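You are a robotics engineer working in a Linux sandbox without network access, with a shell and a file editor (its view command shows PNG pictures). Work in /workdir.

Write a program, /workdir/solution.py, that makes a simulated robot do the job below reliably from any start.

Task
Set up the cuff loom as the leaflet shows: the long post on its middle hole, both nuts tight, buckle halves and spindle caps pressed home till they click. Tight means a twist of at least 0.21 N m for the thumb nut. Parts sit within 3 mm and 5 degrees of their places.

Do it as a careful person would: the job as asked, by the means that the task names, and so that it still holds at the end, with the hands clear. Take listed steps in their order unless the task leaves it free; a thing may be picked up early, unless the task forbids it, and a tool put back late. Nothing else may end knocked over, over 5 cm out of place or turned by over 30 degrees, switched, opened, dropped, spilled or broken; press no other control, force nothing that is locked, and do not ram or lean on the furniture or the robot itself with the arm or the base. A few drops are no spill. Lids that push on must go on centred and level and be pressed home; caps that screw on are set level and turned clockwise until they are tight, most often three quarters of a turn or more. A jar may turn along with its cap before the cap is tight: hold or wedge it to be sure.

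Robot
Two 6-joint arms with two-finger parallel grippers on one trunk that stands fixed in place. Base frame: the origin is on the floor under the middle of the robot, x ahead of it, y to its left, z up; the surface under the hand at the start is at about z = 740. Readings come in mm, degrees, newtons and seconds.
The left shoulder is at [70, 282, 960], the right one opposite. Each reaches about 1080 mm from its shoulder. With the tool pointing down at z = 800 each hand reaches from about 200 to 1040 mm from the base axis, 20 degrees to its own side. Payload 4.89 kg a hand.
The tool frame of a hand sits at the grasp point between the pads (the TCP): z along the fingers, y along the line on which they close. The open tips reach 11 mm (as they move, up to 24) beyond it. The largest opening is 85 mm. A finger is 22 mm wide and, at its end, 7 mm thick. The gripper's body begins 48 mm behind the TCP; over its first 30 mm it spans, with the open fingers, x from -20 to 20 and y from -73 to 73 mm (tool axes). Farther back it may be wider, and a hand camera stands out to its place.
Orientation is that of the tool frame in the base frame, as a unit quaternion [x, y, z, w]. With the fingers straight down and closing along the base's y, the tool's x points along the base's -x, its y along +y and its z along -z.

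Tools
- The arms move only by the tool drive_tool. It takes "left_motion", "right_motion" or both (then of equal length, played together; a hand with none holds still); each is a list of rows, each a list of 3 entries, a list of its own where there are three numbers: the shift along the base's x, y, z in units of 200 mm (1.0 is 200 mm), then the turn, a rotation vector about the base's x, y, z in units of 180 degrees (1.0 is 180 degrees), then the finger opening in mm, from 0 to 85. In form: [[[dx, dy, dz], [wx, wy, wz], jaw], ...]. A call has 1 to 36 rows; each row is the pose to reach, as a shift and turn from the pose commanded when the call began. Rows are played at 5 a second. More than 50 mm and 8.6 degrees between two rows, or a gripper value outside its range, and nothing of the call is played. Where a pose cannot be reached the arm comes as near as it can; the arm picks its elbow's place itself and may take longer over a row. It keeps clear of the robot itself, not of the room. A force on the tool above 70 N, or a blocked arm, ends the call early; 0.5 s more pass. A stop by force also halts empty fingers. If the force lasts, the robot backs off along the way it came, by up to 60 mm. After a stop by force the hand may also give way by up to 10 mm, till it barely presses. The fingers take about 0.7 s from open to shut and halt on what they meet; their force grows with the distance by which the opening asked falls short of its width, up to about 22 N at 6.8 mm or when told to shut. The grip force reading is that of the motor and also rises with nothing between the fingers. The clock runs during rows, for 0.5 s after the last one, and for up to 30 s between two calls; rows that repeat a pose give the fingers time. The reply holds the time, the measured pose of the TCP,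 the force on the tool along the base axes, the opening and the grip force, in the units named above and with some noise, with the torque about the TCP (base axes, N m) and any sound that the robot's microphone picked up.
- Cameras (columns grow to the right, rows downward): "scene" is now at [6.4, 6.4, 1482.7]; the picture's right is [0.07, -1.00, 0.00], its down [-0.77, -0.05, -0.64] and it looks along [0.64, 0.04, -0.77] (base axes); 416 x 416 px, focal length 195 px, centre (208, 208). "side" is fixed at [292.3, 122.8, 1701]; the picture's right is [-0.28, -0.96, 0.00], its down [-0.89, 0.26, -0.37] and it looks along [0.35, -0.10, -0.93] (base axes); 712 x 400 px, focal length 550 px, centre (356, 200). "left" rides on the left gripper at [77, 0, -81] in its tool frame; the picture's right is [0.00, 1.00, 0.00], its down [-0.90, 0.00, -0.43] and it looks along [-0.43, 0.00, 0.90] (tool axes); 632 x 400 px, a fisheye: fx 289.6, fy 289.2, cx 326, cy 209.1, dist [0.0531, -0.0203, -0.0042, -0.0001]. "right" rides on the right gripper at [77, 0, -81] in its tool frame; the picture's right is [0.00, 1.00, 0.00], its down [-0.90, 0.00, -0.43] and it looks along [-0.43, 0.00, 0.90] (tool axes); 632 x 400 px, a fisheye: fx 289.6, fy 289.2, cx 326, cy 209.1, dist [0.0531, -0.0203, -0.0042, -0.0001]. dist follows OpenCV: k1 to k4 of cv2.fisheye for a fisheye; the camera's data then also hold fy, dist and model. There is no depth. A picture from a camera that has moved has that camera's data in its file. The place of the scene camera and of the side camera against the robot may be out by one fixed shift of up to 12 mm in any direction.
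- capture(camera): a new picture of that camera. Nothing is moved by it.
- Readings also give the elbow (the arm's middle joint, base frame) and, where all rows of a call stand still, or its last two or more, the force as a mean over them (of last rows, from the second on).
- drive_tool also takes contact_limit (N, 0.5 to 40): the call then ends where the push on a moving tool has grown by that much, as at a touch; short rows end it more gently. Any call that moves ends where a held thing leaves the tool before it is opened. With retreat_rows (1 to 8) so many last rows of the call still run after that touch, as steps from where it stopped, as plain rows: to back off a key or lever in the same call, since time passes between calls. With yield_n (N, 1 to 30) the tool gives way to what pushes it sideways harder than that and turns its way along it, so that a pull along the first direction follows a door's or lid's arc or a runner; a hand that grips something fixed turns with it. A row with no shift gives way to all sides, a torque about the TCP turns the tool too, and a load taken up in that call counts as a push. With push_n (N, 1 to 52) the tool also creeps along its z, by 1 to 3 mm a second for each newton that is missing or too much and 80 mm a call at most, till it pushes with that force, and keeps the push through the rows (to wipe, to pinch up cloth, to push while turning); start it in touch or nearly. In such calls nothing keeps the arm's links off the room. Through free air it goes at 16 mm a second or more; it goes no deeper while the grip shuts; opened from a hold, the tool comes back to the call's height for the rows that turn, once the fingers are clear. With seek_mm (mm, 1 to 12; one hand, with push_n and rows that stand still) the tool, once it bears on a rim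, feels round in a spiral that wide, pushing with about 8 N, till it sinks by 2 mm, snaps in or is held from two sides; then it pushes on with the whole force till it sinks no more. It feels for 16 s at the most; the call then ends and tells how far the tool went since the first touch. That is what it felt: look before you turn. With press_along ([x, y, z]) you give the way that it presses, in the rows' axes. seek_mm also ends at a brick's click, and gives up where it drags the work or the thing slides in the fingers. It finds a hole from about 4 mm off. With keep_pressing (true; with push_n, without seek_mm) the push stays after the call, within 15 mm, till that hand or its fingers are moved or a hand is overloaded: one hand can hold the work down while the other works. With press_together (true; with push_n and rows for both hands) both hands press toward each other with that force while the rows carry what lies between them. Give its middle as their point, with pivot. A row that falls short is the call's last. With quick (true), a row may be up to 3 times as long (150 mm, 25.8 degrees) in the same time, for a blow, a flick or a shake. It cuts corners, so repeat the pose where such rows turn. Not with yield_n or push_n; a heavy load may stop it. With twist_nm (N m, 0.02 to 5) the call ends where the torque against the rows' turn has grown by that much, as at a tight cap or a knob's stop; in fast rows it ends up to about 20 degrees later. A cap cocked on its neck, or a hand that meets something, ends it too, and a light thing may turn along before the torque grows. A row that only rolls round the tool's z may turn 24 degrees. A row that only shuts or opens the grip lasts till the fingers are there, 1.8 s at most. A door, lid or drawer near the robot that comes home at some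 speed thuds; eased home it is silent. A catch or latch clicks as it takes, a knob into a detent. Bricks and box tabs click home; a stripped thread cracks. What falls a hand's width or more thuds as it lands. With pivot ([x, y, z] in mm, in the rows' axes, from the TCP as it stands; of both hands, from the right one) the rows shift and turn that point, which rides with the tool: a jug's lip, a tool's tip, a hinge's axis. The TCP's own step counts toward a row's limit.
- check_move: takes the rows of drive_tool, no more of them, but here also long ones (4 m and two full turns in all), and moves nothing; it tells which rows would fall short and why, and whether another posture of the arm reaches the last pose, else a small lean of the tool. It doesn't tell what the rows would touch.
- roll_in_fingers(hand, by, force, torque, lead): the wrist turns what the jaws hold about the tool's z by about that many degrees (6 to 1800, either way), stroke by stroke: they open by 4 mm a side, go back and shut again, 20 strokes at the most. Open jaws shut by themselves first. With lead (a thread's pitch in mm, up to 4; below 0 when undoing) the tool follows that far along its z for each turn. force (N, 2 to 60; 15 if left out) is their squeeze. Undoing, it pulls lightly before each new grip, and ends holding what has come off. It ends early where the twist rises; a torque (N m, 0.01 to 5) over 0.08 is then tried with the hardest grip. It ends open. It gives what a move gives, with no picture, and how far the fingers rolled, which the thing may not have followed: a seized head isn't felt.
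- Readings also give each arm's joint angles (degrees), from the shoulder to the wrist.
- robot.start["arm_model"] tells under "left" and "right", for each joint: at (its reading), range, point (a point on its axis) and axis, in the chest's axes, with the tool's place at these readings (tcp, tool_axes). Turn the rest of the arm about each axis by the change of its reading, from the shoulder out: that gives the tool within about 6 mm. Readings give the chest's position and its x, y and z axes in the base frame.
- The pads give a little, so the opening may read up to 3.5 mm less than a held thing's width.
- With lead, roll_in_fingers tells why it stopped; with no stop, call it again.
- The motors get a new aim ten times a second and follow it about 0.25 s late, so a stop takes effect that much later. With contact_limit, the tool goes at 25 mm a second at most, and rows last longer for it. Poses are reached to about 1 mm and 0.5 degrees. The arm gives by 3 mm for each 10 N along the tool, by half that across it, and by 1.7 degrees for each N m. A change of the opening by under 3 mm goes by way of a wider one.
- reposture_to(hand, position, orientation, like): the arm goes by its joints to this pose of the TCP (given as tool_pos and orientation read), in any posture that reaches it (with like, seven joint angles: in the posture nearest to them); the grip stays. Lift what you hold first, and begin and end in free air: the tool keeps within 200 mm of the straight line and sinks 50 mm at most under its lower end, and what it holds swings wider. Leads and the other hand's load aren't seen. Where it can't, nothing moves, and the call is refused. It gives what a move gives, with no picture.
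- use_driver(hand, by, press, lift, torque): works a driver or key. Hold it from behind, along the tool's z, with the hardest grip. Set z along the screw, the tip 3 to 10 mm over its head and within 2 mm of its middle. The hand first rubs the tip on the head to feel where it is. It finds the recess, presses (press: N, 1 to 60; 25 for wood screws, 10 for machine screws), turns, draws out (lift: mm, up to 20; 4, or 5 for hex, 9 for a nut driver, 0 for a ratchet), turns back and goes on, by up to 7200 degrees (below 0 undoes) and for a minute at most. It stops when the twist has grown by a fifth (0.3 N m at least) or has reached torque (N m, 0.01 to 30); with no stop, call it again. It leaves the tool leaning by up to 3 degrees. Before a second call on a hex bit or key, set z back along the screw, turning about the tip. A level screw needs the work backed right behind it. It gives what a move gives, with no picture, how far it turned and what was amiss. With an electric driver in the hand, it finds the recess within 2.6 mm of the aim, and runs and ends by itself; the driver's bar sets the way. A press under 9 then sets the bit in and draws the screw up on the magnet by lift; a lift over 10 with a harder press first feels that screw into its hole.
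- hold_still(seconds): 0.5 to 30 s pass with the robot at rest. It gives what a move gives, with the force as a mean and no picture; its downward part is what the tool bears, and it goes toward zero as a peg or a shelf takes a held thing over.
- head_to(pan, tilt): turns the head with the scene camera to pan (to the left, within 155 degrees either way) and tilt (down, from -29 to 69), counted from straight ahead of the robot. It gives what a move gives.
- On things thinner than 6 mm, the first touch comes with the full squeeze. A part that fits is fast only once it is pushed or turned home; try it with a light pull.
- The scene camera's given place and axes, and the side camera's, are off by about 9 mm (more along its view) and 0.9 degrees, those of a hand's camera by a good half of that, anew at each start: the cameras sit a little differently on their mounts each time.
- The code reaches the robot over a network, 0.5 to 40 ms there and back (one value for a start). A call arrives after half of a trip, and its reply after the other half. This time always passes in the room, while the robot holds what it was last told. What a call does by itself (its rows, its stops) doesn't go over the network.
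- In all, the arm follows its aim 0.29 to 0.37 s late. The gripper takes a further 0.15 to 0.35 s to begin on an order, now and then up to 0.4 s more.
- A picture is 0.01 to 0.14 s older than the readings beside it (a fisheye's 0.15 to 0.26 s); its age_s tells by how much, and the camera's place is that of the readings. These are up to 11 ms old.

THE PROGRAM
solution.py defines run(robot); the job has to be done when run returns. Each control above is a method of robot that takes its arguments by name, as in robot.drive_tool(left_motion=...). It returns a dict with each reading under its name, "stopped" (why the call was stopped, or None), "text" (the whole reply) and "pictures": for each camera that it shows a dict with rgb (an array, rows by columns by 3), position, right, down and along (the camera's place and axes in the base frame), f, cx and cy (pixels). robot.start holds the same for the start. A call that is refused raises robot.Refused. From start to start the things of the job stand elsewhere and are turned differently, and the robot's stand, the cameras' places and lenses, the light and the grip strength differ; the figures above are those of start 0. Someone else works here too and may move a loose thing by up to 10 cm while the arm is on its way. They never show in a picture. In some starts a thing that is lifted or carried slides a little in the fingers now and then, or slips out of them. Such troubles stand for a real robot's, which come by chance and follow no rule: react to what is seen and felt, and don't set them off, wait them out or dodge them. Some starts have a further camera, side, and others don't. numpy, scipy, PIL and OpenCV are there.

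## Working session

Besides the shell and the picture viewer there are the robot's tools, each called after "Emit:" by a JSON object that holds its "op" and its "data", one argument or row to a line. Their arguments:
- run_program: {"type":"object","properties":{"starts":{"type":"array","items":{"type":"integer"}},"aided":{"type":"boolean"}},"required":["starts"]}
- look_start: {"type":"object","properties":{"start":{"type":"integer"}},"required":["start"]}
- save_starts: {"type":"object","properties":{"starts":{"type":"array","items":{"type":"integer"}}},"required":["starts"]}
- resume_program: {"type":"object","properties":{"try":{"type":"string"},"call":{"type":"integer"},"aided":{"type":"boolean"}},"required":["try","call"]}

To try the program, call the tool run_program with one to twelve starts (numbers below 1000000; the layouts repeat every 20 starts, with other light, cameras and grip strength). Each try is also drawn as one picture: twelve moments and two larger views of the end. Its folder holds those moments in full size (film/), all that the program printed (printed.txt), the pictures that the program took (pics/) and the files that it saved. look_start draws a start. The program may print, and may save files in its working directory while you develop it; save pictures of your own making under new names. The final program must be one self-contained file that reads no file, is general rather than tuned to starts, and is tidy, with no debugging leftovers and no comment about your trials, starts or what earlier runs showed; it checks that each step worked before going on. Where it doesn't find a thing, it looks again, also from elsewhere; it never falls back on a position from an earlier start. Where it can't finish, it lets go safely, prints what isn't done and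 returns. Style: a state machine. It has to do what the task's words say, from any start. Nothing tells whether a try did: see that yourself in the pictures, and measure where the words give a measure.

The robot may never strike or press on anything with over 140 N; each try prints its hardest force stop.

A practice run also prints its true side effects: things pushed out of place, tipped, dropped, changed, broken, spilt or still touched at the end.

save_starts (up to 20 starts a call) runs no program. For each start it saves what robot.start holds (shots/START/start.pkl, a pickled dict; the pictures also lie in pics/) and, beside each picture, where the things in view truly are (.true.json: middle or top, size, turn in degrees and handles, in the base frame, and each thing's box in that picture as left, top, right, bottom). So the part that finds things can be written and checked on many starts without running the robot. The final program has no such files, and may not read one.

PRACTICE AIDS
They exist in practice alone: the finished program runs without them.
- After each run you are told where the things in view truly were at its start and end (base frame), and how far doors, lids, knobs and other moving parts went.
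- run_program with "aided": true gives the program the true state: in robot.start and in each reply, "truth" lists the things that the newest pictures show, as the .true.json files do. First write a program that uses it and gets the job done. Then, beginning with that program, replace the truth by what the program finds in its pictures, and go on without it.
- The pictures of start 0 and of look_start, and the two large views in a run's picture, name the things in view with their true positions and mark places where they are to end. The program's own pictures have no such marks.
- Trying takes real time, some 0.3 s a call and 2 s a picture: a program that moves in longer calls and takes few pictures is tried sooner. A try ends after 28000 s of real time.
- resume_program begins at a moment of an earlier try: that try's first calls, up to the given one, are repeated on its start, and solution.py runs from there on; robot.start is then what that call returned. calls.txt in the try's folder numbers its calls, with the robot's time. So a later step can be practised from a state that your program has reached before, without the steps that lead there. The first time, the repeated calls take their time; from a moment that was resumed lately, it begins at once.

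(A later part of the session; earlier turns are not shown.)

View /workdir/tmp/a.png

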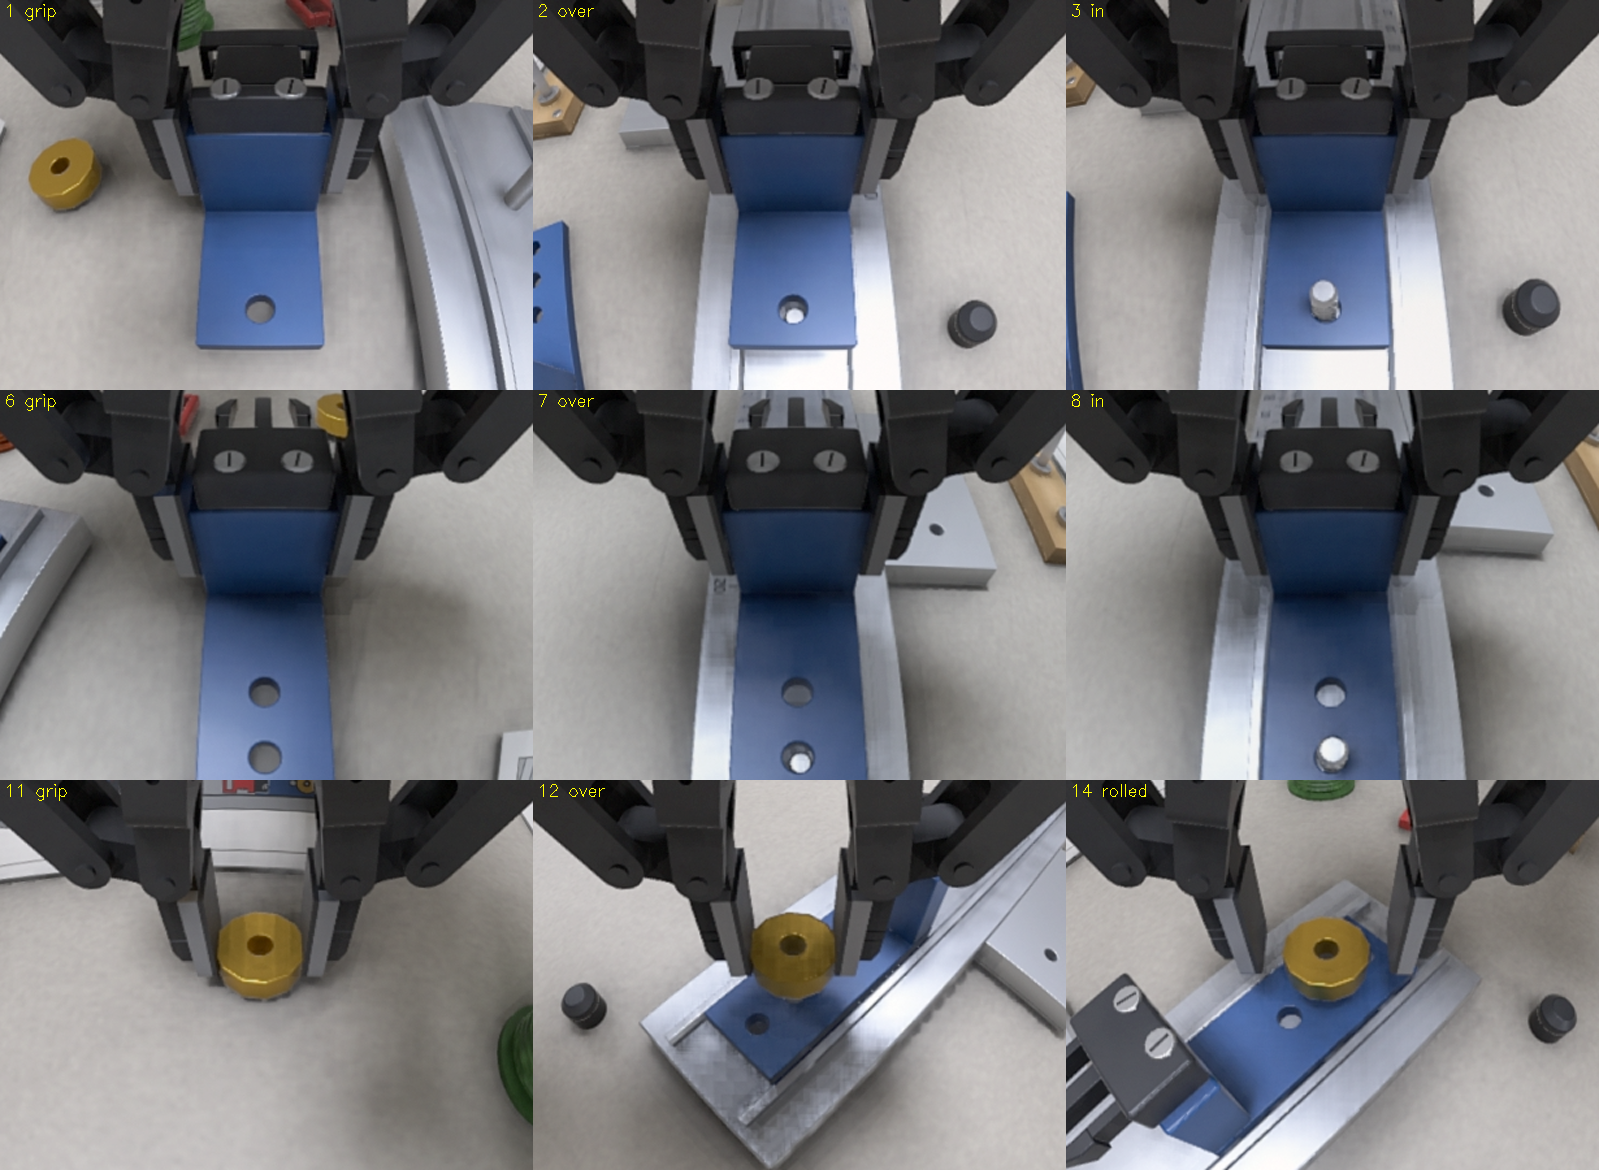

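```bash
cd /workdir && ls && cat devlib.py && cat solution.py
```

```text
__pycache__
build.py
cal0.py
cal1.py
core.py
devlib.py
dump.py
m1.py
m2.py
m3.py
m4.py
measure.py
mont.py
pics
runs
shots
solution.py
src
start0
tmp
viewshots.py
import numpy as np, time, os, sys, pickle
from scipy.spatial.transform import Rotation as Rot
DOWN = Rot.from_quat([0,1,0,0])
def tool(yaw=0,pitch=0,roll=0):
    return Rot.from_euler('z',yaw,degrees=True)*Rot.from_euler('y',-pitch,degrees=True)*Rot.from_euler('x',roll,degrees=True)*DOWN
class A:
    def __init__(s, robot):
        s.r=robot; s.last=robot.start; s.shots=[]; s.jaw={'left':85,'right':85}
    def pose(s,h):
        return np.array(s.last[h+'_tool_pos'],float), Rot.from_quat(s.last[h+'_orientation'])
    def go(s,h,p,R=None,jaw=None,hold=1,step=45,**kw):
        if jaw is None: jaw=s.jaw[h]
        s.jaw[h]=jaw
        p0,R0=s.pose(h)
        if R is None: R=R0
        d=np.array(p)-p0; w=(R*R0.inv()).as_rotvec(degrees=True)
        n=int(max(1,np.ceil(np.linalg.norm(d)/step),np.ceil(np.linalg.norm(w)/8)))
        rows=[[list(d*(i+1)/n/200),list(w*(i+1)/n/180),jaw] for i in range(n)]
        rows+= [rows[-1]]*hold
        s.last=s.r.drive_tool(**{h+'_motion':rows},**kw)
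        s.show(h,'go %s'%np.round(p,1))
    def rel(s,h,d,w=(0,0,0),jaw=None,hold=1,n=1,**kw):
        if jaw is None: jaw=s.jaw[h]
        s.jaw[h]=jaw
        rows=[[list(np.array(d)*(i+1)/n/200),list(np.array(w)*(i+1)/n/180),jaw] for i in range(n)]
        rows+= [rows[-1]]*hold
        s.last=s.r.drive_tool(**{h+'_motion':rows},**kw)
        s.show(h,'rel %s'%np.round(d,1))
    def show(s,h,tag=''):
        L=s.last
        print(tag,h,L[h+'_tool_pos'],L[h+'_orientation'],'F',L[h+'_force'],'T',L[h+'_ft_torque'],'w',L[h+'_width'],L[h+'_finger_force'],L['stopped'] or '')
        std=('time_s','left_','right_','chest','head pan','left joints','right joints')
        for l in L['text'].split('\n'):
            if not l.startswith(std): print('     >',l)
    def cap(s,c,tag=''):
        o=s.r.capture(camera=c)
        s.shots.append(dict(tag=tag,cam=c,pic=o['pictures'][c],read={k:v for k,v in s.last.items() if k not in('pictures','truth','arm_model')},truth=o.get('truth')))
        print('cap',len(s.shots)-1,tag)
        return o
    def save(s):
        pickle.dump(s.shots,open('shots.pkl','wb'))
    def view(s,h,target,yaw,pitch,dist,up=12,roll=0,tag=''):
        R=tool(yaw,pitch,roll)
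        a=np.radians(-25.4+up)
        ray=np.array([np.sin(a),0,np.cos(a)])
        p=np.array(target)-R.apply(np.array([77,0,-81])+dist*ray)
        return p,R

from core import Pose, turn, turn_vector, tip_reach
def T(x,y,z,xdir):
    """tool pose pointing down with tool x heading xdir"""
    return Pose(turn([0,0,xdir])@np.diag([1.,-1,-1]),(x,y,z))
def goP(a,h,P,**kw): a.go(h,P.p,Rot.from_matrix(P.R),**kw)
def travel(a,h,P,z=880,**kw):
    p0,_=a.pose(h)
    if p0[2]<z-2: a.go(h,[p0[0],p0[1],z])
    a.go(h,[P.p[0],P.p[1],max(z,P.p[2])],Rot.from_matrix(P.R),**kw)
def fine(a,h,P,way=(0,0,-1),**kw):
    way=np.array(way,float)
    goP(a,h,P.shifted(-6*way),**kw);a.rel(h,3*way);goP(a,h,P)
def cur(a,h):
    p,R=a.pose(h);return Pose(R.as_matrix(),p)
def call(a,h,name,**kw):
    a.last=getattr(a.r,name)(**kw);a.show(h,name+' '+str({k:v for k,v in kw.items() if 'motion' not in k}))
BED=Pose.flat(573,50.1,740,-90)
import sys; sys.path.insert(0,'/workdir')
from devlib import *
def run(robot):
    a=A(robot)
    for h,src,dst in (('right',Pose.flat(667.91,-126.8,740,-91.57),BED@Pose.flat(-141,0,18,0)),('left',Pose.flat(692.04,270.54,740,108.99),BED@Pose.flat(100.7,0,18,180))):
        o='left' if h=='right' else 'right'
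        a.go(o,[480,560 if o=='left' else -520,960],tool())
        G=T(0,0,42,180)
        travel(a,h,src@G,jaw=58);fine(a,h,src@G);a.cap(h,'pre')
        a.rel(h,[0,0,0],jaw=0,hold=0);a.cap(h,'grip')
        held=cur(a,h).inv()@src
        P=dst@held.inv()
        travel(a,h,P,z=880);fine(a,h,P.shifted([0,0,28]));a.cap(h,'over')
        goP(a,h,P.shifted([0,0,-2]),step=2,contact_limit=6);a.cap(h,'in')
        a.rel(h,[0,0,0],jaw=56,hold=0);a.cap(h,'rel')
        a.rel(h,[0,0,90],n=3)
    a.go('left',[480,560,960],tool())
    h='right'
    nut=Pose.flat(748,-139,740,80)
    G=T(748,-139,740+15-7+tip_reach(29),185)
    travel(a,h,G,jaw=45);fine(a,h,G);a.cap(h,'pre')
    a.rel(h,[0,0,0],jaw=0,hold=0);a.cap(h,'grip')
    s=BED([165,0,42])
    P=T(s[0],s[1],s[2]+8+tip_reach(29),-90+45)
    travel(a,h,P,z=880);fine(a,h,P.shifted([0,0,3]));a.cap(h,'over')
    goP(a,h,P.shifted([0,0,-10]),step=1.5,contact_limit=4);a.cap(h,'on')
    call(a,h,'roll_in_fingers',hand=h,by=360,lead=1.25,torque=0.3);a.cap(h,'rolled')
    a.save()
```

```bash
cd /workdir && cat src/*.py && cat build.py
```

```text
"""Sets up the cuff loom: posts, thumb nuts, buckle halves, spindles, bobbins and caps.

Things are found by colour in the hand cameras' pictures and measured by fitting the edges of
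their shapes. A state machine takes the leaflet's steps in order, checks each and repeats what
didn't work. Lengths are in mm, angles in degrees, forces in N.
"""
import cv2
import numpy as np
from scipy.spatial.transform import Rotation


# ----------------------------------------------------------------------------- poses

UP = np.array([0.0, 0.0, 1.0])


def unit(v):
    v = np.asarray(v, float)
    return v / np.maximum(np.linalg.norm(v, axis=-1, keepdims=True), 1e-12)


def wrap(angle, period=360.0):
    return (angle + period / 2) % period - period / 2


def turn(vector):
    """Rotation matrix of a rotation vector in degrees."""
    return Rotation.from_rotvec(np.asarray(vector, float), degrees=True).as_matrix()


def turn_vector(matrix):
    return Rotation.from_matrix(matrix).as_rotvec(degrees=True)


def heading(vector):
    return float(np.degrees(np.arctan2(vector[1], vector[0])))


class Pose:
    """A rigid frame: rotation R and origin p."""

    def __init__(self, R=None, p=(0, 0, 0)):
        self.R = np.eye(3) if R is None else np.array(R, float)
        self.p = np.array(p, float)

    @staticmethod
    def flat(x, y, z, yaw=0.0):
        return Pose(turn([0, 0, yaw]), (x, y, z))

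    def __matmul__(self, other):
        return Pose(self.R @ other.R, self.R @ other.p + self.p)

    def __call__(self, points):
        return np.asarray(points, float) @ self.R.T + self.p

    def inv(self):
        return Pose(self.R.T, -self.R.T @ self.p)

    def shifted(self, shift):
        return Pose(self.R, self.p + shift)

    @property
    def yaw(self):
        return heading(self.R[:, 0])

    @property
    def tilt(self):
        return float(np.degrees(np.arccos(np.clip(self.R[2, 2], -1, 1))))


# ----------------------------------------------------------------------------- shapes

# For each material, the mix of red, green and blue in which it stands out from grey things.
CONTRAST = {
    "red": (1.0, -0.5, -0.5), "blue": (-0.9, 0.0, 0.9), "brass": (0.5, 0.5, -1.0),
    "orange": (0.9, 0.0, -0.9), "green": (-0.3, 1.0, -0.7), "wood": (1.0, 0.0, -1.0),
    "black": (-0.33, -0.33, -0.33), "metal": (0.0, 0.0, 0.0),
}
MATERIALS = list(CONTRAST)
MIX = np.array([CONTRAST[m] for m in MATERIALS] + [(0.0, 0.0, 0.0)])
METAL = MATERIALS.index("metal")


def circle(x, y, z, radius, sides=24):
    a = np.arange(sides) * 2 * np.pi / sides
    return np.c_[x + radius * np.cos(a), y + radius * np.sin(a), np.full(sides, z)]


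class Shape:
    """A thing made of convex solids, with points along its edges and the faces beside them."""

    def __init__(self, spacing=2.0):
        self.spacing = spacing
        self.solids = []
        self.samples = []

    def solid(self, lower, upper, material, smooth=False, edges=True):
        """The convex solid between two rings of corners."""
        lower, upper = np.array(lower, float), np.array(upper, float)
        middle = (lower.mean(0) + upper.mean(0)) / 2
        lower_next, upper_next = np.roll(lower, -1, 0), np.roll(upper, -1, 0)
        normals = [np.cross(upper_next - lower, upper - lower_next)]
        for ring in (lower, upper):
            normals.append(np.cross(ring - ring[0], np.roll(ring, -1, 0) - ring[0]).sum(0)[None])
        normals = unit(np.vstack(normals))
        anchors = np.vstack([lower, lower[:1], upper[:1]])
        normals *= np.sign(((anchors - middle) * normals).sum(1))[:, None]
        self.solids.append((normals, (normals * anchors).sum(1), MATERIALS.index(material),
                            lower, upper))
        for i in range(len(lower) if edges else 0):
            self.edge(lower[i], lower_next[i], normals[i], normals[-2], material)
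            self.edge(upper[i], upper_next[i], normals[i], normals[-1], material)
            self.edge(lower[i], upper[i], normals[i], normals[(i - 1) % len(lower)], material, smooth)
        return self

    def edge(self, a, b, face, other_face, material, smooth=False, hole=False):
        count = max(1, int(np.linalg.norm(b - a) / self.spacing + 0.123))
        for t in (np.arange(count) + 0.5) / count:
            self.samples.append([*(a + t * (b - a)), *unit(b - a), *face, *other_face,
                                 MATERIALS.index(material), smooth, hole])

    def box(self, x0, x1, y0, y1, z0, z1, material, edges=True):
        corners = [(x0, y0), (x1, y0), (x1, y1), (x0, y1)]
        return self.solid([(*c, z0) for c in corners], [(*c, z1) for c in corners], material,
                          edges=edges)

    def wedge(self, back, front, material):
        """A taper along x between two rectangles, each (x, y0, y1, z0, z1)."""
        rings = [[(x, y0, z0), (x, y1, z0), (x, y1, z1), (x, y0, z1)]
                 for x, y0, y1, z0, z1 in (back, front)]
        return self.solid(*rings, material)

    def round(self, x, y, z0, z1, radius, material, top_radius=None, sides=24, edges=True):
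        grow = 2 / (1 + np.cos(np.pi / sides))
        return self.solid(circle(x, y, z0, radius * grow, sides),
                          circle(x, y, z1, (top_radius or radius) * grow, sides),
                          material, smooth=True, edges=edges)

    def hole(self, x, y, z, radius, material, facing=1.0):
        """The rim of a hole in a level face."""
        rim = circle(x, y, z, radius * 1.009, 24)
        for a, b in zip(rim, np.roll(rim, -1, 0)):
            self.edge(a, b, facing * UP, unit(np.array([x, y, z]) - (a + b) / 2), material, hole=True)
        return self

    def done(self):
        table = np.array(self.samples, float).reshape(-1, 15)
        self.points, self.tangents = table[:, 0:3], table[:, 3:6]
        self.faces = table[:, 6:12].reshape(-1, 2, 3)
        self.material = table[:, 12].astype(int)
        self.smooth, self.is_hole = table[:, 13] > 0, table[:, 14] > 0
        self.corners = np.vstack([np.vstack(s[3:5]) for s in self.solids])
        self.middle = (self.corners.min(0) + self.corners.max(0)) / 2
        self.radius = np.linalg.norm(self.corners - self.middle, axis=1).max()
        return self

    def cast(self, origin, rays):
        """How far each ray goes till it meets the shape, and the material there (-1: none)."""
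        depth, material = np.full(len(rays), np.inf), np.full(len(rays), -1)
        to_middle = self.middle - origin
        near = np.flatnonzero(to_middle @ to_middle - (rays @ to_middle) ** 2 <= self.radius ** 2)
        for normals, offsets, kind, _, _ in self.solids if len(near) else ():
            slope = rays[near] @ normals.T
            slope[np.abs(slope) < 1e-9] = 1e-9
            t = (offsets - normals @ origin) / slope
            enter = np.where(slope < 0, t, -np.inf).max(1)
            leave = np.where(slope > 0, t, np.inf).min(1)
            hit = (enter < leave) & (enter > 0) & (enter < depth[near])
            depth[near[hit]], material[near[hit]] = enter[hit], kind
        return depth, material


# ----------------------------------------------------------------------------- pictures

MOUNT = Pose(turn([0, -25.42, 0]) @ turn([0, 0, 90]), (77.0, 0.0, -81.0))


def tip_reach(opening):
    """How far the finger tips stand beyond the TCP."""
    return float(np.sqrt(57.49 ** 2 - (opening / 2 - 5.7) ** 2) - 33.0)


def gripper_shape(opening):
    """Rough bodies of both fingers in the tool frame, to know what they hide."""
    shape, tip = Shape(), tip_reach(opening)
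    for side in (1, -1):
        def part(half, inner, outer, z0, z1):
            shape.box(-half, half, side * (opening / 2 + inner), side * (opening / 2 + outer),
                      tip + z0, tip + z1, "black", edges=False)
        part(11.8, -0.6, 8.5, -38, 0.8)
        part(9.0, 7.0, 14.5, -45, -2)
        part(20.5, 0.0, 16.0, -80, -37)
        part(15.0, 12.0, 34.0, -80, -43)
        part(15.0, 30.0, 60.0, -90, -50)
    return shape.done()


class View:
    """One picture of a hand camera. `error` is that camera's mounting error, a shared Pose."""

    def __init__(self, picture, opening, error):
        self.rgb = np.asarray(picture["rgb"])
        axes = np.array([picture["right"], picture["down"], picture["along"]], float).T
        self.given = Pose(Rotation.from_matrix(axes).as_matrix(), picture["position"])
        self.tool = self.given @ MOUNT.inv()
        self.error, self.opening = error, opening
        self.focal = np.array([picture["f"], picture.get("fy", picture["f"])], float)
        self.centre = np.array([picture["cx"], picture["cy"]], float)
        self.dist = np.array(picture["dist"], float)
        self.gripper = gripper_shape(opening)
        self.colour = self.balanced()

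    def balanced(self):
        """The picture scaled so that the grey of the table has no tint."""
        image = self.rgb.astype(np.float32)
        pixels = image[::4, ::4].reshape(-1, 3)
        light = pixels.mean(1)
        grey = pixels[(light > 70) & (light < 235) & (np.ptp(pixels, axis=1) < 0.25 * light)]
        if len(grey) < 100:
            return image
        tint = np.median(grey / grey.mean(1, keepdims=True), axis=0)
        return image * (160.0 / np.median(grey.mean(1)) / tint).astype(np.float32)

    @property
    def camera(self):
        return self.given @ self.error

    def bend(self, angle):
        square = angle * angle
        k = self.dist
        return 1 + square * (k[0] + square * (k[1] + square * (k[2] + square * k[3])))

    def pixels(self, local):
        """Pixels of points given in the camera's frame."""
        across = np.maximum(np.hypot(local[..., 0], local[..., 1]), 1e-9)
        angle = np.minimum(np.arctan2(across, local[..., 2]), 1.5)
        scale = angle * self.bend(angle) / across
        return local[..., :2] * scale[..., None] * self.focal + self.centre

    def project(self, points):
        return self.pixels(self.camera.inv()(points))

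    def rays(self, pixels):
        """Directions in the base frame along which pixels look."""
        flat = (np.asarray(pixels, float) - self.centre) / self.focal
        across = np.maximum(np.linalg.norm(flat, axis=-1), 1e-9)
        angle = across
        for _ in range(5):
            angle = across / self.bend(angle)
        local = np.concatenate([flat * (np.sin(angle) / across)[..., None],
                                np.cos(angle)[..., None]], -1)
        return local @ self.camera.R.T

    def on_level(self, pixels, z):
        rays, origin = self.rays(pixels), self.camera.p
        return origin + rays * ((z - origin[2]) / np.minimum(rays[..., 2], -1e-3))[..., None]

    def inside(self, pixels, margin=4):
        rows, columns = self.rgb.shape[:2]
        return ((pixels[..., 0] > margin) & (pixels[..., 0] < columns - 1 - margin)
                & (pixels[..., 1] > margin) & (pixels[..., 1] < rows - 1 - margin)
                & (np.linalg.norm((pixels - self.centre) / self.focal, axis=-1) < 1.04))

    def sample(self, pixels):
        pixels = pixels.astype(np.float32)
        return cv2.remap(self.colour, pixels[..., 0], pixels[..., 1], cv2.INTER_CUBIC,
                         borderMode=cv2.BORDER_REPLICATE)

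    def cast(self, shape, pose, rays):
        return shape.cast(pose.inv()(self.camera.p), rays @ pose.R)

    def hidden(self, rays, depth, others=()):
        """Whether the fingers or other things stand before what lies so far along the rays."""
        covered = np.zeros(len(rays), bool)
        for shape, pose in ((self.gripper, self.tool), *others):
            covered |= self.cast(shape, pose, rays)[0] < depth
        return covered


# ----------------------------------------------------------------------------- edge fitting

class Edges:
    """The edges of a shape that a view should show, and where the picture has them."""

    def __init__(self, view, shape, pose, reach, others=(), fingers=True):
        self.view = view
        points = pose(shape.points)
        pixels = view.project(points)
        eye = pose.inv()(view.camera.p)
        distance = np.linalg.norm(shape.points - eye, axis=1)
        rays = (shape.points - eye) / distance[:, None]
        facing = np.einsum("nfk,nk->nf", shape.faces, rays) < 0
        outline = facing[:, 0] != facing[:, 1]
        crease = facing.all(1) & ~shape.smooth & (shape.material == METAL)
        keep = np.where(shape.is_hole, facing[:, 0], outline | crease) & view.inside(pixels)
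        index = np.flatnonzero(keep)
        index = index[shape.cast(eye, rays[index])[0] > distance[index] - 0.25]

        along = view.project(pose(shape.points[index] + 0.1 * shape.tangents[index])) - pixels[index]
        normal = unit(along)[:, ::-1] * (1, -1)
        outward = view.project(pose(shape.points[index] + 0.1 * shape.faces[index].sum(1)))
        normal *= np.where(((outward - pixels[index]) * normal).sum(1) < 0, -1, 1)[:, None]
        sides = [view.rays(pixels[index] + step * normal) for step in (-1.5, 2.0)]
        inner, outer = (view.cast(shape, pose, side)[1] for side in sides)
        own, is_hole = shape.material[index], shape.is_hole[index]
        plain = is_hole | ((own == METAL) & ((outer == METAL) | (outer < 0)))
        keep = (plain | ((inner == own) & (outer != own))) & (np.linalg.norm(along, axis=1) > 0.03)
        for side in sides if fingers else ():
            keep &= ~view.hidden(side, distance[index] + 30 * (side is sides[1]), others)

        self.index, self.normal = index[keep], normal[keep]
        self.points = shape.points[self.index]
        self.expected = len(self.index)
        self.search(pixels[self.index], (MIX[own] - MIX[outer])[keep], plain[keep], reach)

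    def search(self, pixels, mix, plain, reach):
        """Looks across each edge for the steepest change of the right kind."""
        self.found, self.weight = pixels, np.zeros(len(pixels))
        if not len(pixels):
            return
        steps = np.arange(-np.ceil(reach) - 1.5, np.ceil(reach) + 1.6, 0.5)
        line = pixels[:, None] + steps[None, :, None] * self.normal[:, None]
        beside = 0.8 * self.normal[:, None, ::-1] * (1, -1)
        profile = sum(self.view.sample(line + k * beside) for k in (-1, 0, 1)) / 3
        change = (profile[:, :-4] + profile[:, 1:-3] - profile[:, 3:-1] - profile[:, 4:]) / 2
        steep = np.where(plain[:, None], np.linalg.norm(change, axis=2) / 1.7,
                         np.einsum("nsc,nc->ns", change, mix))
        steps = steps[2:-2]
        peak = (steep[:, 1:-1] >= steep[:, :-2]) & (steep[:, 1:-1] > steep[:, 2:])
        merit = peak * np.maximum(steep[:, 1:-1], 0) * np.exp(-(steps[1:-1] / reach) ** 2)
        best, rows = merit.argmax(1) + 1, np.arange(len(pixels))
        before, top, after = (steep[rows, best + k] for k in (-1, 0, 1))
        offset = steps[best] + 0.25 * (before - after) / np.minimum(before - 2 * top + after, -1e-6)
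        good = (merit.max(1) > 0) & (top > 4)
        self.found = pixels + np.where(good, offset, 0)[:, None] * self.normal
        self.weight = np.where(good, np.minimum(top / 20, 1), 0)

    def misses(self, points):
        """Distances in pixels between the found edges and these points in the camera's frame."""
        return ((self.view.pixels(points) - self.found) * self.normal).sum(1)

import glob,sys
def text(upto=None):
    fs=sorted(glob.glob('/workdir/src/*.py'))
    if upto: fs=[f for f in fs if f.split('/')[-1][0]<=upto]
    return '\n\n\n'.join(open(f).read().strip('\n') for f in fs).replace('Rotation\n\n\n#','Rotation\n\n\n#')+'\n'
if __name__=='__main__':
    open('/workdir/core.py','w').write(text())
    if len(sys.argv)>1: open('/workdir/solution.py','w').write(text())
```

```bash
cd /workdir && cat measure.py && cat viewshots.py && cat dump.py && cat runs/006_start0/calls.txt | cut -c1-200
```

```text
from core import *
import pickle,sys,time
from viewshots import sheet
np.set_printoptions(suppress=True,precision=2,linewidth=200)
S=pickle.load(open('runs/004_start0/shots.pkl','rb'))
ERR=Pose()
V=[View(s['pic'],s['read']['left_width'],ERR) for s in S]
def bed(d):
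    s=Shape(4.0)
    s.box(-d['L'],d['L'],-d['W'],d['W'],0,d['H'],'metal')
    s.box(-d['tl'],d['tl'],d['W'],d['tw'],0,d['th'],'metal')
    for k in(1,-1):
        s.box(-d['rl'],d['rl'],k*d['r0'],k*d['r1'],d['H'],d['rh'],'metal')
        s.hole(k*d['hu'],d['hv'],d['th'],d['hr'],'metal')
    s.spacing=1.5
    s.round(-d['sl'],0,d['H'],d['sh'],d['sr'],'metal',sides=16);s.round(d['s2'],0,d['H'],d['sh'],d['sr'],'metal',sides=16)
    return s.done()
def post(d,kind):
    s=Shape(1.5);w=d['w']
    s.box(-d['foot'],d['t'],-w,w,0,d['ft'],'blue').box(-d['t'],d['t'],-w,w,d['ft'],d['h'],'blue')
    if kind=='long':
        for k in(-1,0,1): s.hole(-d['hole']+k*d['pitch'],0,d['ft'],d['hr'],'blue')
        s.box(d['b0'],d['b1'],-d['bw'],d['bw'],d['h'],d['top'],'black')
        prongs(s,d,d['b1'],(d['h']+d['top'])/2,'black')
    else:
        s.hole(-d['hole'],0,d['ft'],d['hr'],'blue')
        sock(s,d,d['b1'],d['h'],d['top'],'black')
    return s.done()
def prongs(s,d,x,z,m):
    s.box(x,x+d['c1'],-d['cw'],d['cw'],z-d['ph'],z+d['ph'],m)
    s.wedge((x+d['c1'],-d['cw'],d['cw'],z-d['ph'],z+d['ph']),(x+d['c2'],-d['ctw'],d['ctw'],z-d['pt'],z+d['pt']),m)
    for k in(1,-1):
        s.box(x,x+d['p1'],k*d['pi'],k*d['po'],z-d['ph'],z+d['ph'],m)
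        s.box(x+d['p1'],x+d['p2'],k*d['pi'],k*d['pb'],z-d['ph'],z+d['ph'],m)
        s.wedge((x+d['p2'],k*d['pi'],k*d['pb'],z-d['ph'],z+d['ph']),(x+d['p3'],k*d['ti'],k*d['to'],z-d['pt'],z+d['pt']),m)
def sock(s,d,x,z0,z1,m):
    w=d['bw']
    s.box(x-d['s1'],x,-w,w,z0,z1,m).box(x-d['s3'],x-d['s2'],-w,w,z0,z1,m)
    s.box(x-d['s2'],x-d['s1'],-d['sw'],d['sw'],z1-2,z1-d['sd'],m).box(x-d['s2'],x-d['s1'],-d['sw'],d['sw'],z0+d['sd'],z0+2,m)
def loop(s,d,x):
    z0,z1=6.5-d['lh'],6.5+d['lh']
    s.box(-d['l2'],-d['l1'],-d['lw'],d['lw'],z0,z1,'red')
    for k in(1,-1): s.box(-d['l1'],x,k*d['li'],k*d['lw'],z0,z1,'red')
def tongue(d):
    s=Shape(1.5);s.box(-d['b'],0,-d['bw'],d['bw'],0,d['top'],'red');prongs(s,d,0,d['top']/2,'red');loop(s,d,-d['b']);return s.done()
def socket(d):
    s=Shape(1.5);sock(s,d,0,0,d['top'],'red');loop(s,d,-d['s3']);return s.done()
def nut(d):
    s=Shape(1.5);s.solid(circle(0,0,d['z0'],d['r'],12),circle(0,0,d['z1'],d['r'],12),'brass').hole(0,0,d['z1'],d['hr'],'brass');s.round(0,0,0,d['z0'],d['br'],'brass');return s.done()
def cap(d):
    return Shape(1.5).round(0,0,0,d['z0'],d['r'],'black').round(0,0,d['z0'],d['z1'],d['r'],'black',d['r1']).done()
def bobbin(d):
    return Shape(2).round(0,0,0,d['f'],d['r'],'orange',sides=48).round(0,0,d['h']-d['f'],d['h'],d['r'],'orange',sides=48).round(0,0,d['f'],d['h']-d['f'],d['rw'],'orange').hole(0,0,d['h'],d['hr'],'orange').done()
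def block(d):
    s=Shape(1.5).box(-d['a'],d['a'],-d['b'],d['b'],0,d['h'],'wood')
    for k in(1,-1): s.round(k*d['u'],0,d['c0'],d['c1'],d['cr'],'metal').round(k*d['u'],0,d['c1'],d['top'],d['r'],'metal',sides=16)
    return s.done()
def pads(d,w):
    s=Shape(1.5);tip=tip_reach(w)+d['tip']
    for k in(1,-1): s.box(-d['x'],d['x'],k*(w/2+d['in']),k*(w/2+d['out']),tip-37.5,tip,'black').box(-d['fx'],d['fx'],k*(w/2+d['out']),k*(w/2+d['fo']),tip-45,tip-d['fz'],'black',edges=False)
    return s.done()
PR=dict(c1=24,c2=28,cw=2.5,ctw=1.5,ph=3.5,pt=2,p1=15,p2=19,p3=27,pi=10,po=13,pb=15.5,ti=8.5,to=11)
SK=dict(s1=9,s2=26,s3=31,sw=12,sd=0.4)
LP=dict(lh=4.5,l1=19,l2=22,lw=16,li=13)
O=dict(
 bed=[bed,dict(L=220,W=45,H=16,tl=65,tw=103,th=16,rl=216,r0=20.5,r1=24.5,rh=20,hu=43,hv=75,hr=4.3,sl=185,s2=180,sh=42,sr=4),[575,50,-90],list(range(10))+list(range(39,47))+[51,52,53,54,57,10]],
 long=[lambda d:post(d,'long'),dict(w=20,foot=94,t=9,ft=6,h=48,hole=62,pitch=20,hr=4.6,b0=-8,b1=10,bw=17,top=61,**PR),[692.5,269.4,109],list(range(15,24))],
 short=[lambda d:post(d,'short'),dict(w=20,foot=55,t=9,ft=6,h=48,hole=43,hr=4.6,b1=24,bw=17,top=61,**SK),[667.5,-125.5,-92],list(range(54,62))],
 socket=[socket,dict(bw=17,top=13,**SK,**{**LP,'l1':42,'l2':46}),[574.4,352.6,-169],list(range(24,30))],
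 tongue=[tongue,dict(b=10,bw=17,top=13,**PR,**LP),[623.8,-268,-160],list(range(62,67))],
 nut=[nut,dict(z0=3,z1=15,r=15,hr=4,br=8),[698,382,90],[30,31,32,15,16]],
 cap=[cap,dict(z0=13,z1=18,r=10,r1=6),[491,232,0],[33,34,35,36]],
 bobbin=[bobbin,dict(f=3,r=26,h=44,rw=21,hr=4.7),[492,344,0],[36,37,38,0,5]],
 block=[block,dict(a=48,b=19,h=16,u=26,c0=18,c1=21,cr=9,top=79,r=4),[748,50,-90],[47,48,49,50,44]],
)
state=dict(err=np.zeros(6),z=740.,O={k:(v[1],np.array(v[2],float)) for k,v in O.items()})
def load():
    global state
    try:
        st=pickle.load(open('tmp/state.pkl','rb'))
        for k in state['O']:
            if k in st['O']: state['O'][k]=({**state['O'][k][0],**st['O'][k][0]},st['O'][k][1])
        state['err']=st['err'];state['z']=st['z']
    except FileNotFoundError: pass
    seterr(state['err'])
def seterr(e): ERR.R=turn(e[3:]);ERR.p=e[:3].copy()
def P(k,q=None,z=None):
    q=state['O'][k][1] if q is None else q
    return Pose.flat(q[0],q[1],state['z'] if z is None else z,q[2])
def overlay(v,shape,pose,sc=3,pad=15,E=None,gam=0.7):
    E=E or Edges(v,shape,pose,2)
    uv=v.project(pose(E.points))
    if not len(uv): return np.zeros((10,10,3),np.uint8)
    lo=np.maximum(uv.min(0)-pad,0).astype(int);hi=(uv.max(0)+pad).astype(int)
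    sc=min(sc,560/(hi-lo).max())
    im=cv2.resize((255*(v.rgb[lo[1]:hi[1],lo[0]:hi[0]]/255)**gam).astype(np.uint8),None,fx=sc,fy=sc,interpolation=cv2.INTER_CUBIC)
    for a,b,w in zip(uv,E.found,E.weight):
        cv2.circle(im,tuple((((a-lo+.5)*sc-.5)*16).astype(int)),14,(0,255,0),-1,cv2.LINE_AA,4)
    return im
def fit(keys,reach,shape=True,cam=False,fixed=(),sig=2.0,z=False):
    cols=[];blocks=[]
    if cam: cols+=[('err',i) for i in range(6)]
    if z: cols.append(('z',0))
    for k in keys:
        cols+=[(k,i) for i in range(3)]
        if shape: cols+=[(k,n) for n in state['O'][k][0] if (k,n) not in fixed]
    ix={c:i for i,c in enumerate(cols)};J=[];r=[];W=[];tag=[]
    for k in keys:
        d,q=state['O'][k];sh=O[k][0](d);pose=P(k)
        alt={n:O[k][0]({**d,n:d[n]+1e-3}) for n in d if (k,n) in ix}
        for i in O[k][3]:
            v=V[i];E=Edges(v,sh,pose,reach)
            if not E.expected: continue
            f=lambda pts,ps=pose,er=ERR:E.misses(((v.given@er).inv()@ps)(pts))
            r0=f(E.points);j=np.zeros((len(r0),len(cols)))
            for a in range(3): j[:,ix[k,a]]=(f(E.points,P(k,q+1e-3*np.eye(3)[a]))-r0)*1e3
            if z: j[:,ix['z',0]]=(f(E.points,P(k,q,state['z']+1e-3))-r0)*1e3
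            for n,s2 in alt.items():
                if len(s2.points)==len(sh.points): j[:,ix[k,n]]=(f(s2.points[E.index])-r0)*1e3
            for a in range(6 if cam else 0):
                e=state['err']+1e-3*np.eye(6)[a];j[:,a]=(f(E.points,pose,Pose(turn(e[3:]),e[:3]))-r0)*1e3
            J.append(j);r.append(r0);W.append(E.weight);tag+=[(k,i)]*len(r0)
    J=np.vstack(J);r=np.hstack(r);W=np.hstack(W);x=np.zeros(len(cols))
    for _ in range(8):
        w=W/(1+((r+J@x)/(reach/4))**2)
        x=-np.linalg.solve((J.T*w)@J+np.eye(len(x))/sig**2*5,(J.T*w)@r)
    for c,dx in zip(cols,x):
        if c[0]=='err': state['err'][c[1]]+=dx
        elif c[0]=='z': state['z']+=dx
        elif isinstance(c[1],int): state['O'][c[0]][1][c[1]]+=dx
        else: state['O'][c[0]][0][c[1]]+=dx
    seterr(state['err'])
    e=(r+J@x)[W>0.3];return np.median(abs(e)),len(e)
def report():
    print('err',state['err'],'z',state['z'])
    for k,(d,q) in state['O'].items(): print(k,q,{n:round(float(v),2) for n,v in d.items()})
def save(): pickle.dump(state,open('tmp/state.pkl','wb'))
def draw(items,cols=4):
    sheet([overlay(V[i],O[k][0](state['O'][k][0]),P(k)) for k,i in items],'tmp/a.png',cols)
G=[v.given for v in V]
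def use_reading(rot=True):
    for v,g,s in zip(V,G,S):
        T=g@MOUNT.inv();T.p=np.array(s['read']['left_tool_pos'])
        if rot: T.R=Rotation.from_quat(s['read']['left_orientation']).as_matrix()
        v.given=T@MOUNT;v.tool=T
import pickle,sys,numpy as np,cv2
def sheet(ims,out,cols=3):
    h=max(i.shape[0] for i in ims);w=max(i.shape[1] for i in ims)
    W=np.zeros((h*((len(ims)+cols-1)//cols),w*cols,3),np.uint8)
    for k,im in enumerate(ims): W[h*(k//cols):h*(k//cols)+im.shape[0],w*(k%cols):w*(k%cols)+im.shape[1]]=im
    cv2.imwrite(out,W[...,::-1])
if __name__=='__main__':
    S=pickle.load(open(sys.argv[1],'rb'))
    idx=eval(sys.argv[2]); crop=eval(sys.argv[3]) if len(sys.argv)>3 else (0,0,632,400); sc=float(sys.argv[4]) if len(sys.argv)>4 else 1
    cols=int(sys.argv[5]) if len(sys.argv)>5 else 3
    gam=float(sys.argv[6]) if len(sys.argv)>6 else 1
    ims=[]
    for i in idx:
        im=S[i]['pic']['rgb'][crop[1]:crop[3],crop[0]:crop[2]][::-1,::-1]
        im=(255*(im/255.)**gam).astype(np.uint8)
        im=cv2.resize(im,None,fx=sc,fy=sc,interpolation=cv2.INTER_CUBIC)
        cv2.putText(im,'%d %s'%(i,S[i]['tag']),(4,16),0,0.55,(255,255,0),1)
        ims.append(im)
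    sheet(ims,'tmp/a.png',cols)
import json,glob,pickle
for s in range(20):
    T={}
    for f in sorted(glob.glob(f'shots/{s}/pics/*.true.json')):
        for t in json.load(open(f))['things']:
            T[(t['name'],tuple(t['centre']))]=t
    st=pickle.load(open(f'shots/{s}/start.pkl','rb'))
    print('==',s,st['left_tool_pos'],st['right_tool_pos'],st['head pan, tilt'],st['chest position'],[k for k in st if k in('side',)], list(st.get('pictures',{}).keys()))
    for k in sorted(T):
        t=T[k]; print('   ',t['name'],t['centre'],t['size'],t['yaw'],t['tilt'],t['foot_top_z'])
1 2.1 s drive_tool
2 5.4 s drive_tool
3 6.8 s drive_tool
4 7.9 s drive_tool
5 9.0 s drive_tool
6 9.0 s capture
7 11.1 s drive_tool
8 11.2 s capture
9 12.7 s drive_tool
10 15.1 s drive_tool
11 16.4 s drive_tool
12 17.5 s drive_tool
13 18.5 s drive_tool
14 18.6 s capture
15 22.6 s drive_tool
16 22.7 s capture
17 24.2 s drive_tool
18 24.2 s capture
19 25.7 s drive_tool
20 29.9 s drive_tool
21 33.6 s drive_tool
22 35.1 s drive_tool
23 36.2 s drive_tool
24 37.2 s drive_tool
25 37.3 s capture
26 39.2 s drive_tool
27 39.2 s capture
28 40.7 s drive_tool
29 43.2 s drive_tool
30 44.5 s drive_tool
31 45.5 s drive_tool
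32 46.6 s drive_tool
33 46.6 s capture
34 50.5 s drive_tool
35 50.5 s capture
36 52.2 s drive_tool
37 52.3 s capture
38 53.8 s drive_tool
39 57.4 s drive_tool
40 60.5 s drive_tool
41 62.0 s drive_tool
42 63.0 s drive_tool
43 64.1 s drive_tool
44 64.2 s capture
45 66.1 s drive_tool
46 66.1 s capture
47 67.6 s drive_tool
48 72.2 s drive_tool
49 73.4 s drive_tool
50 74.5 s drive_tool
51 75.6 s drive_tool
52 75.6 s capture
53 77.3 s drive_tool
54 77.4 s capture
55 104.6 s roll_in_fingers
56 104.6 s capture
```

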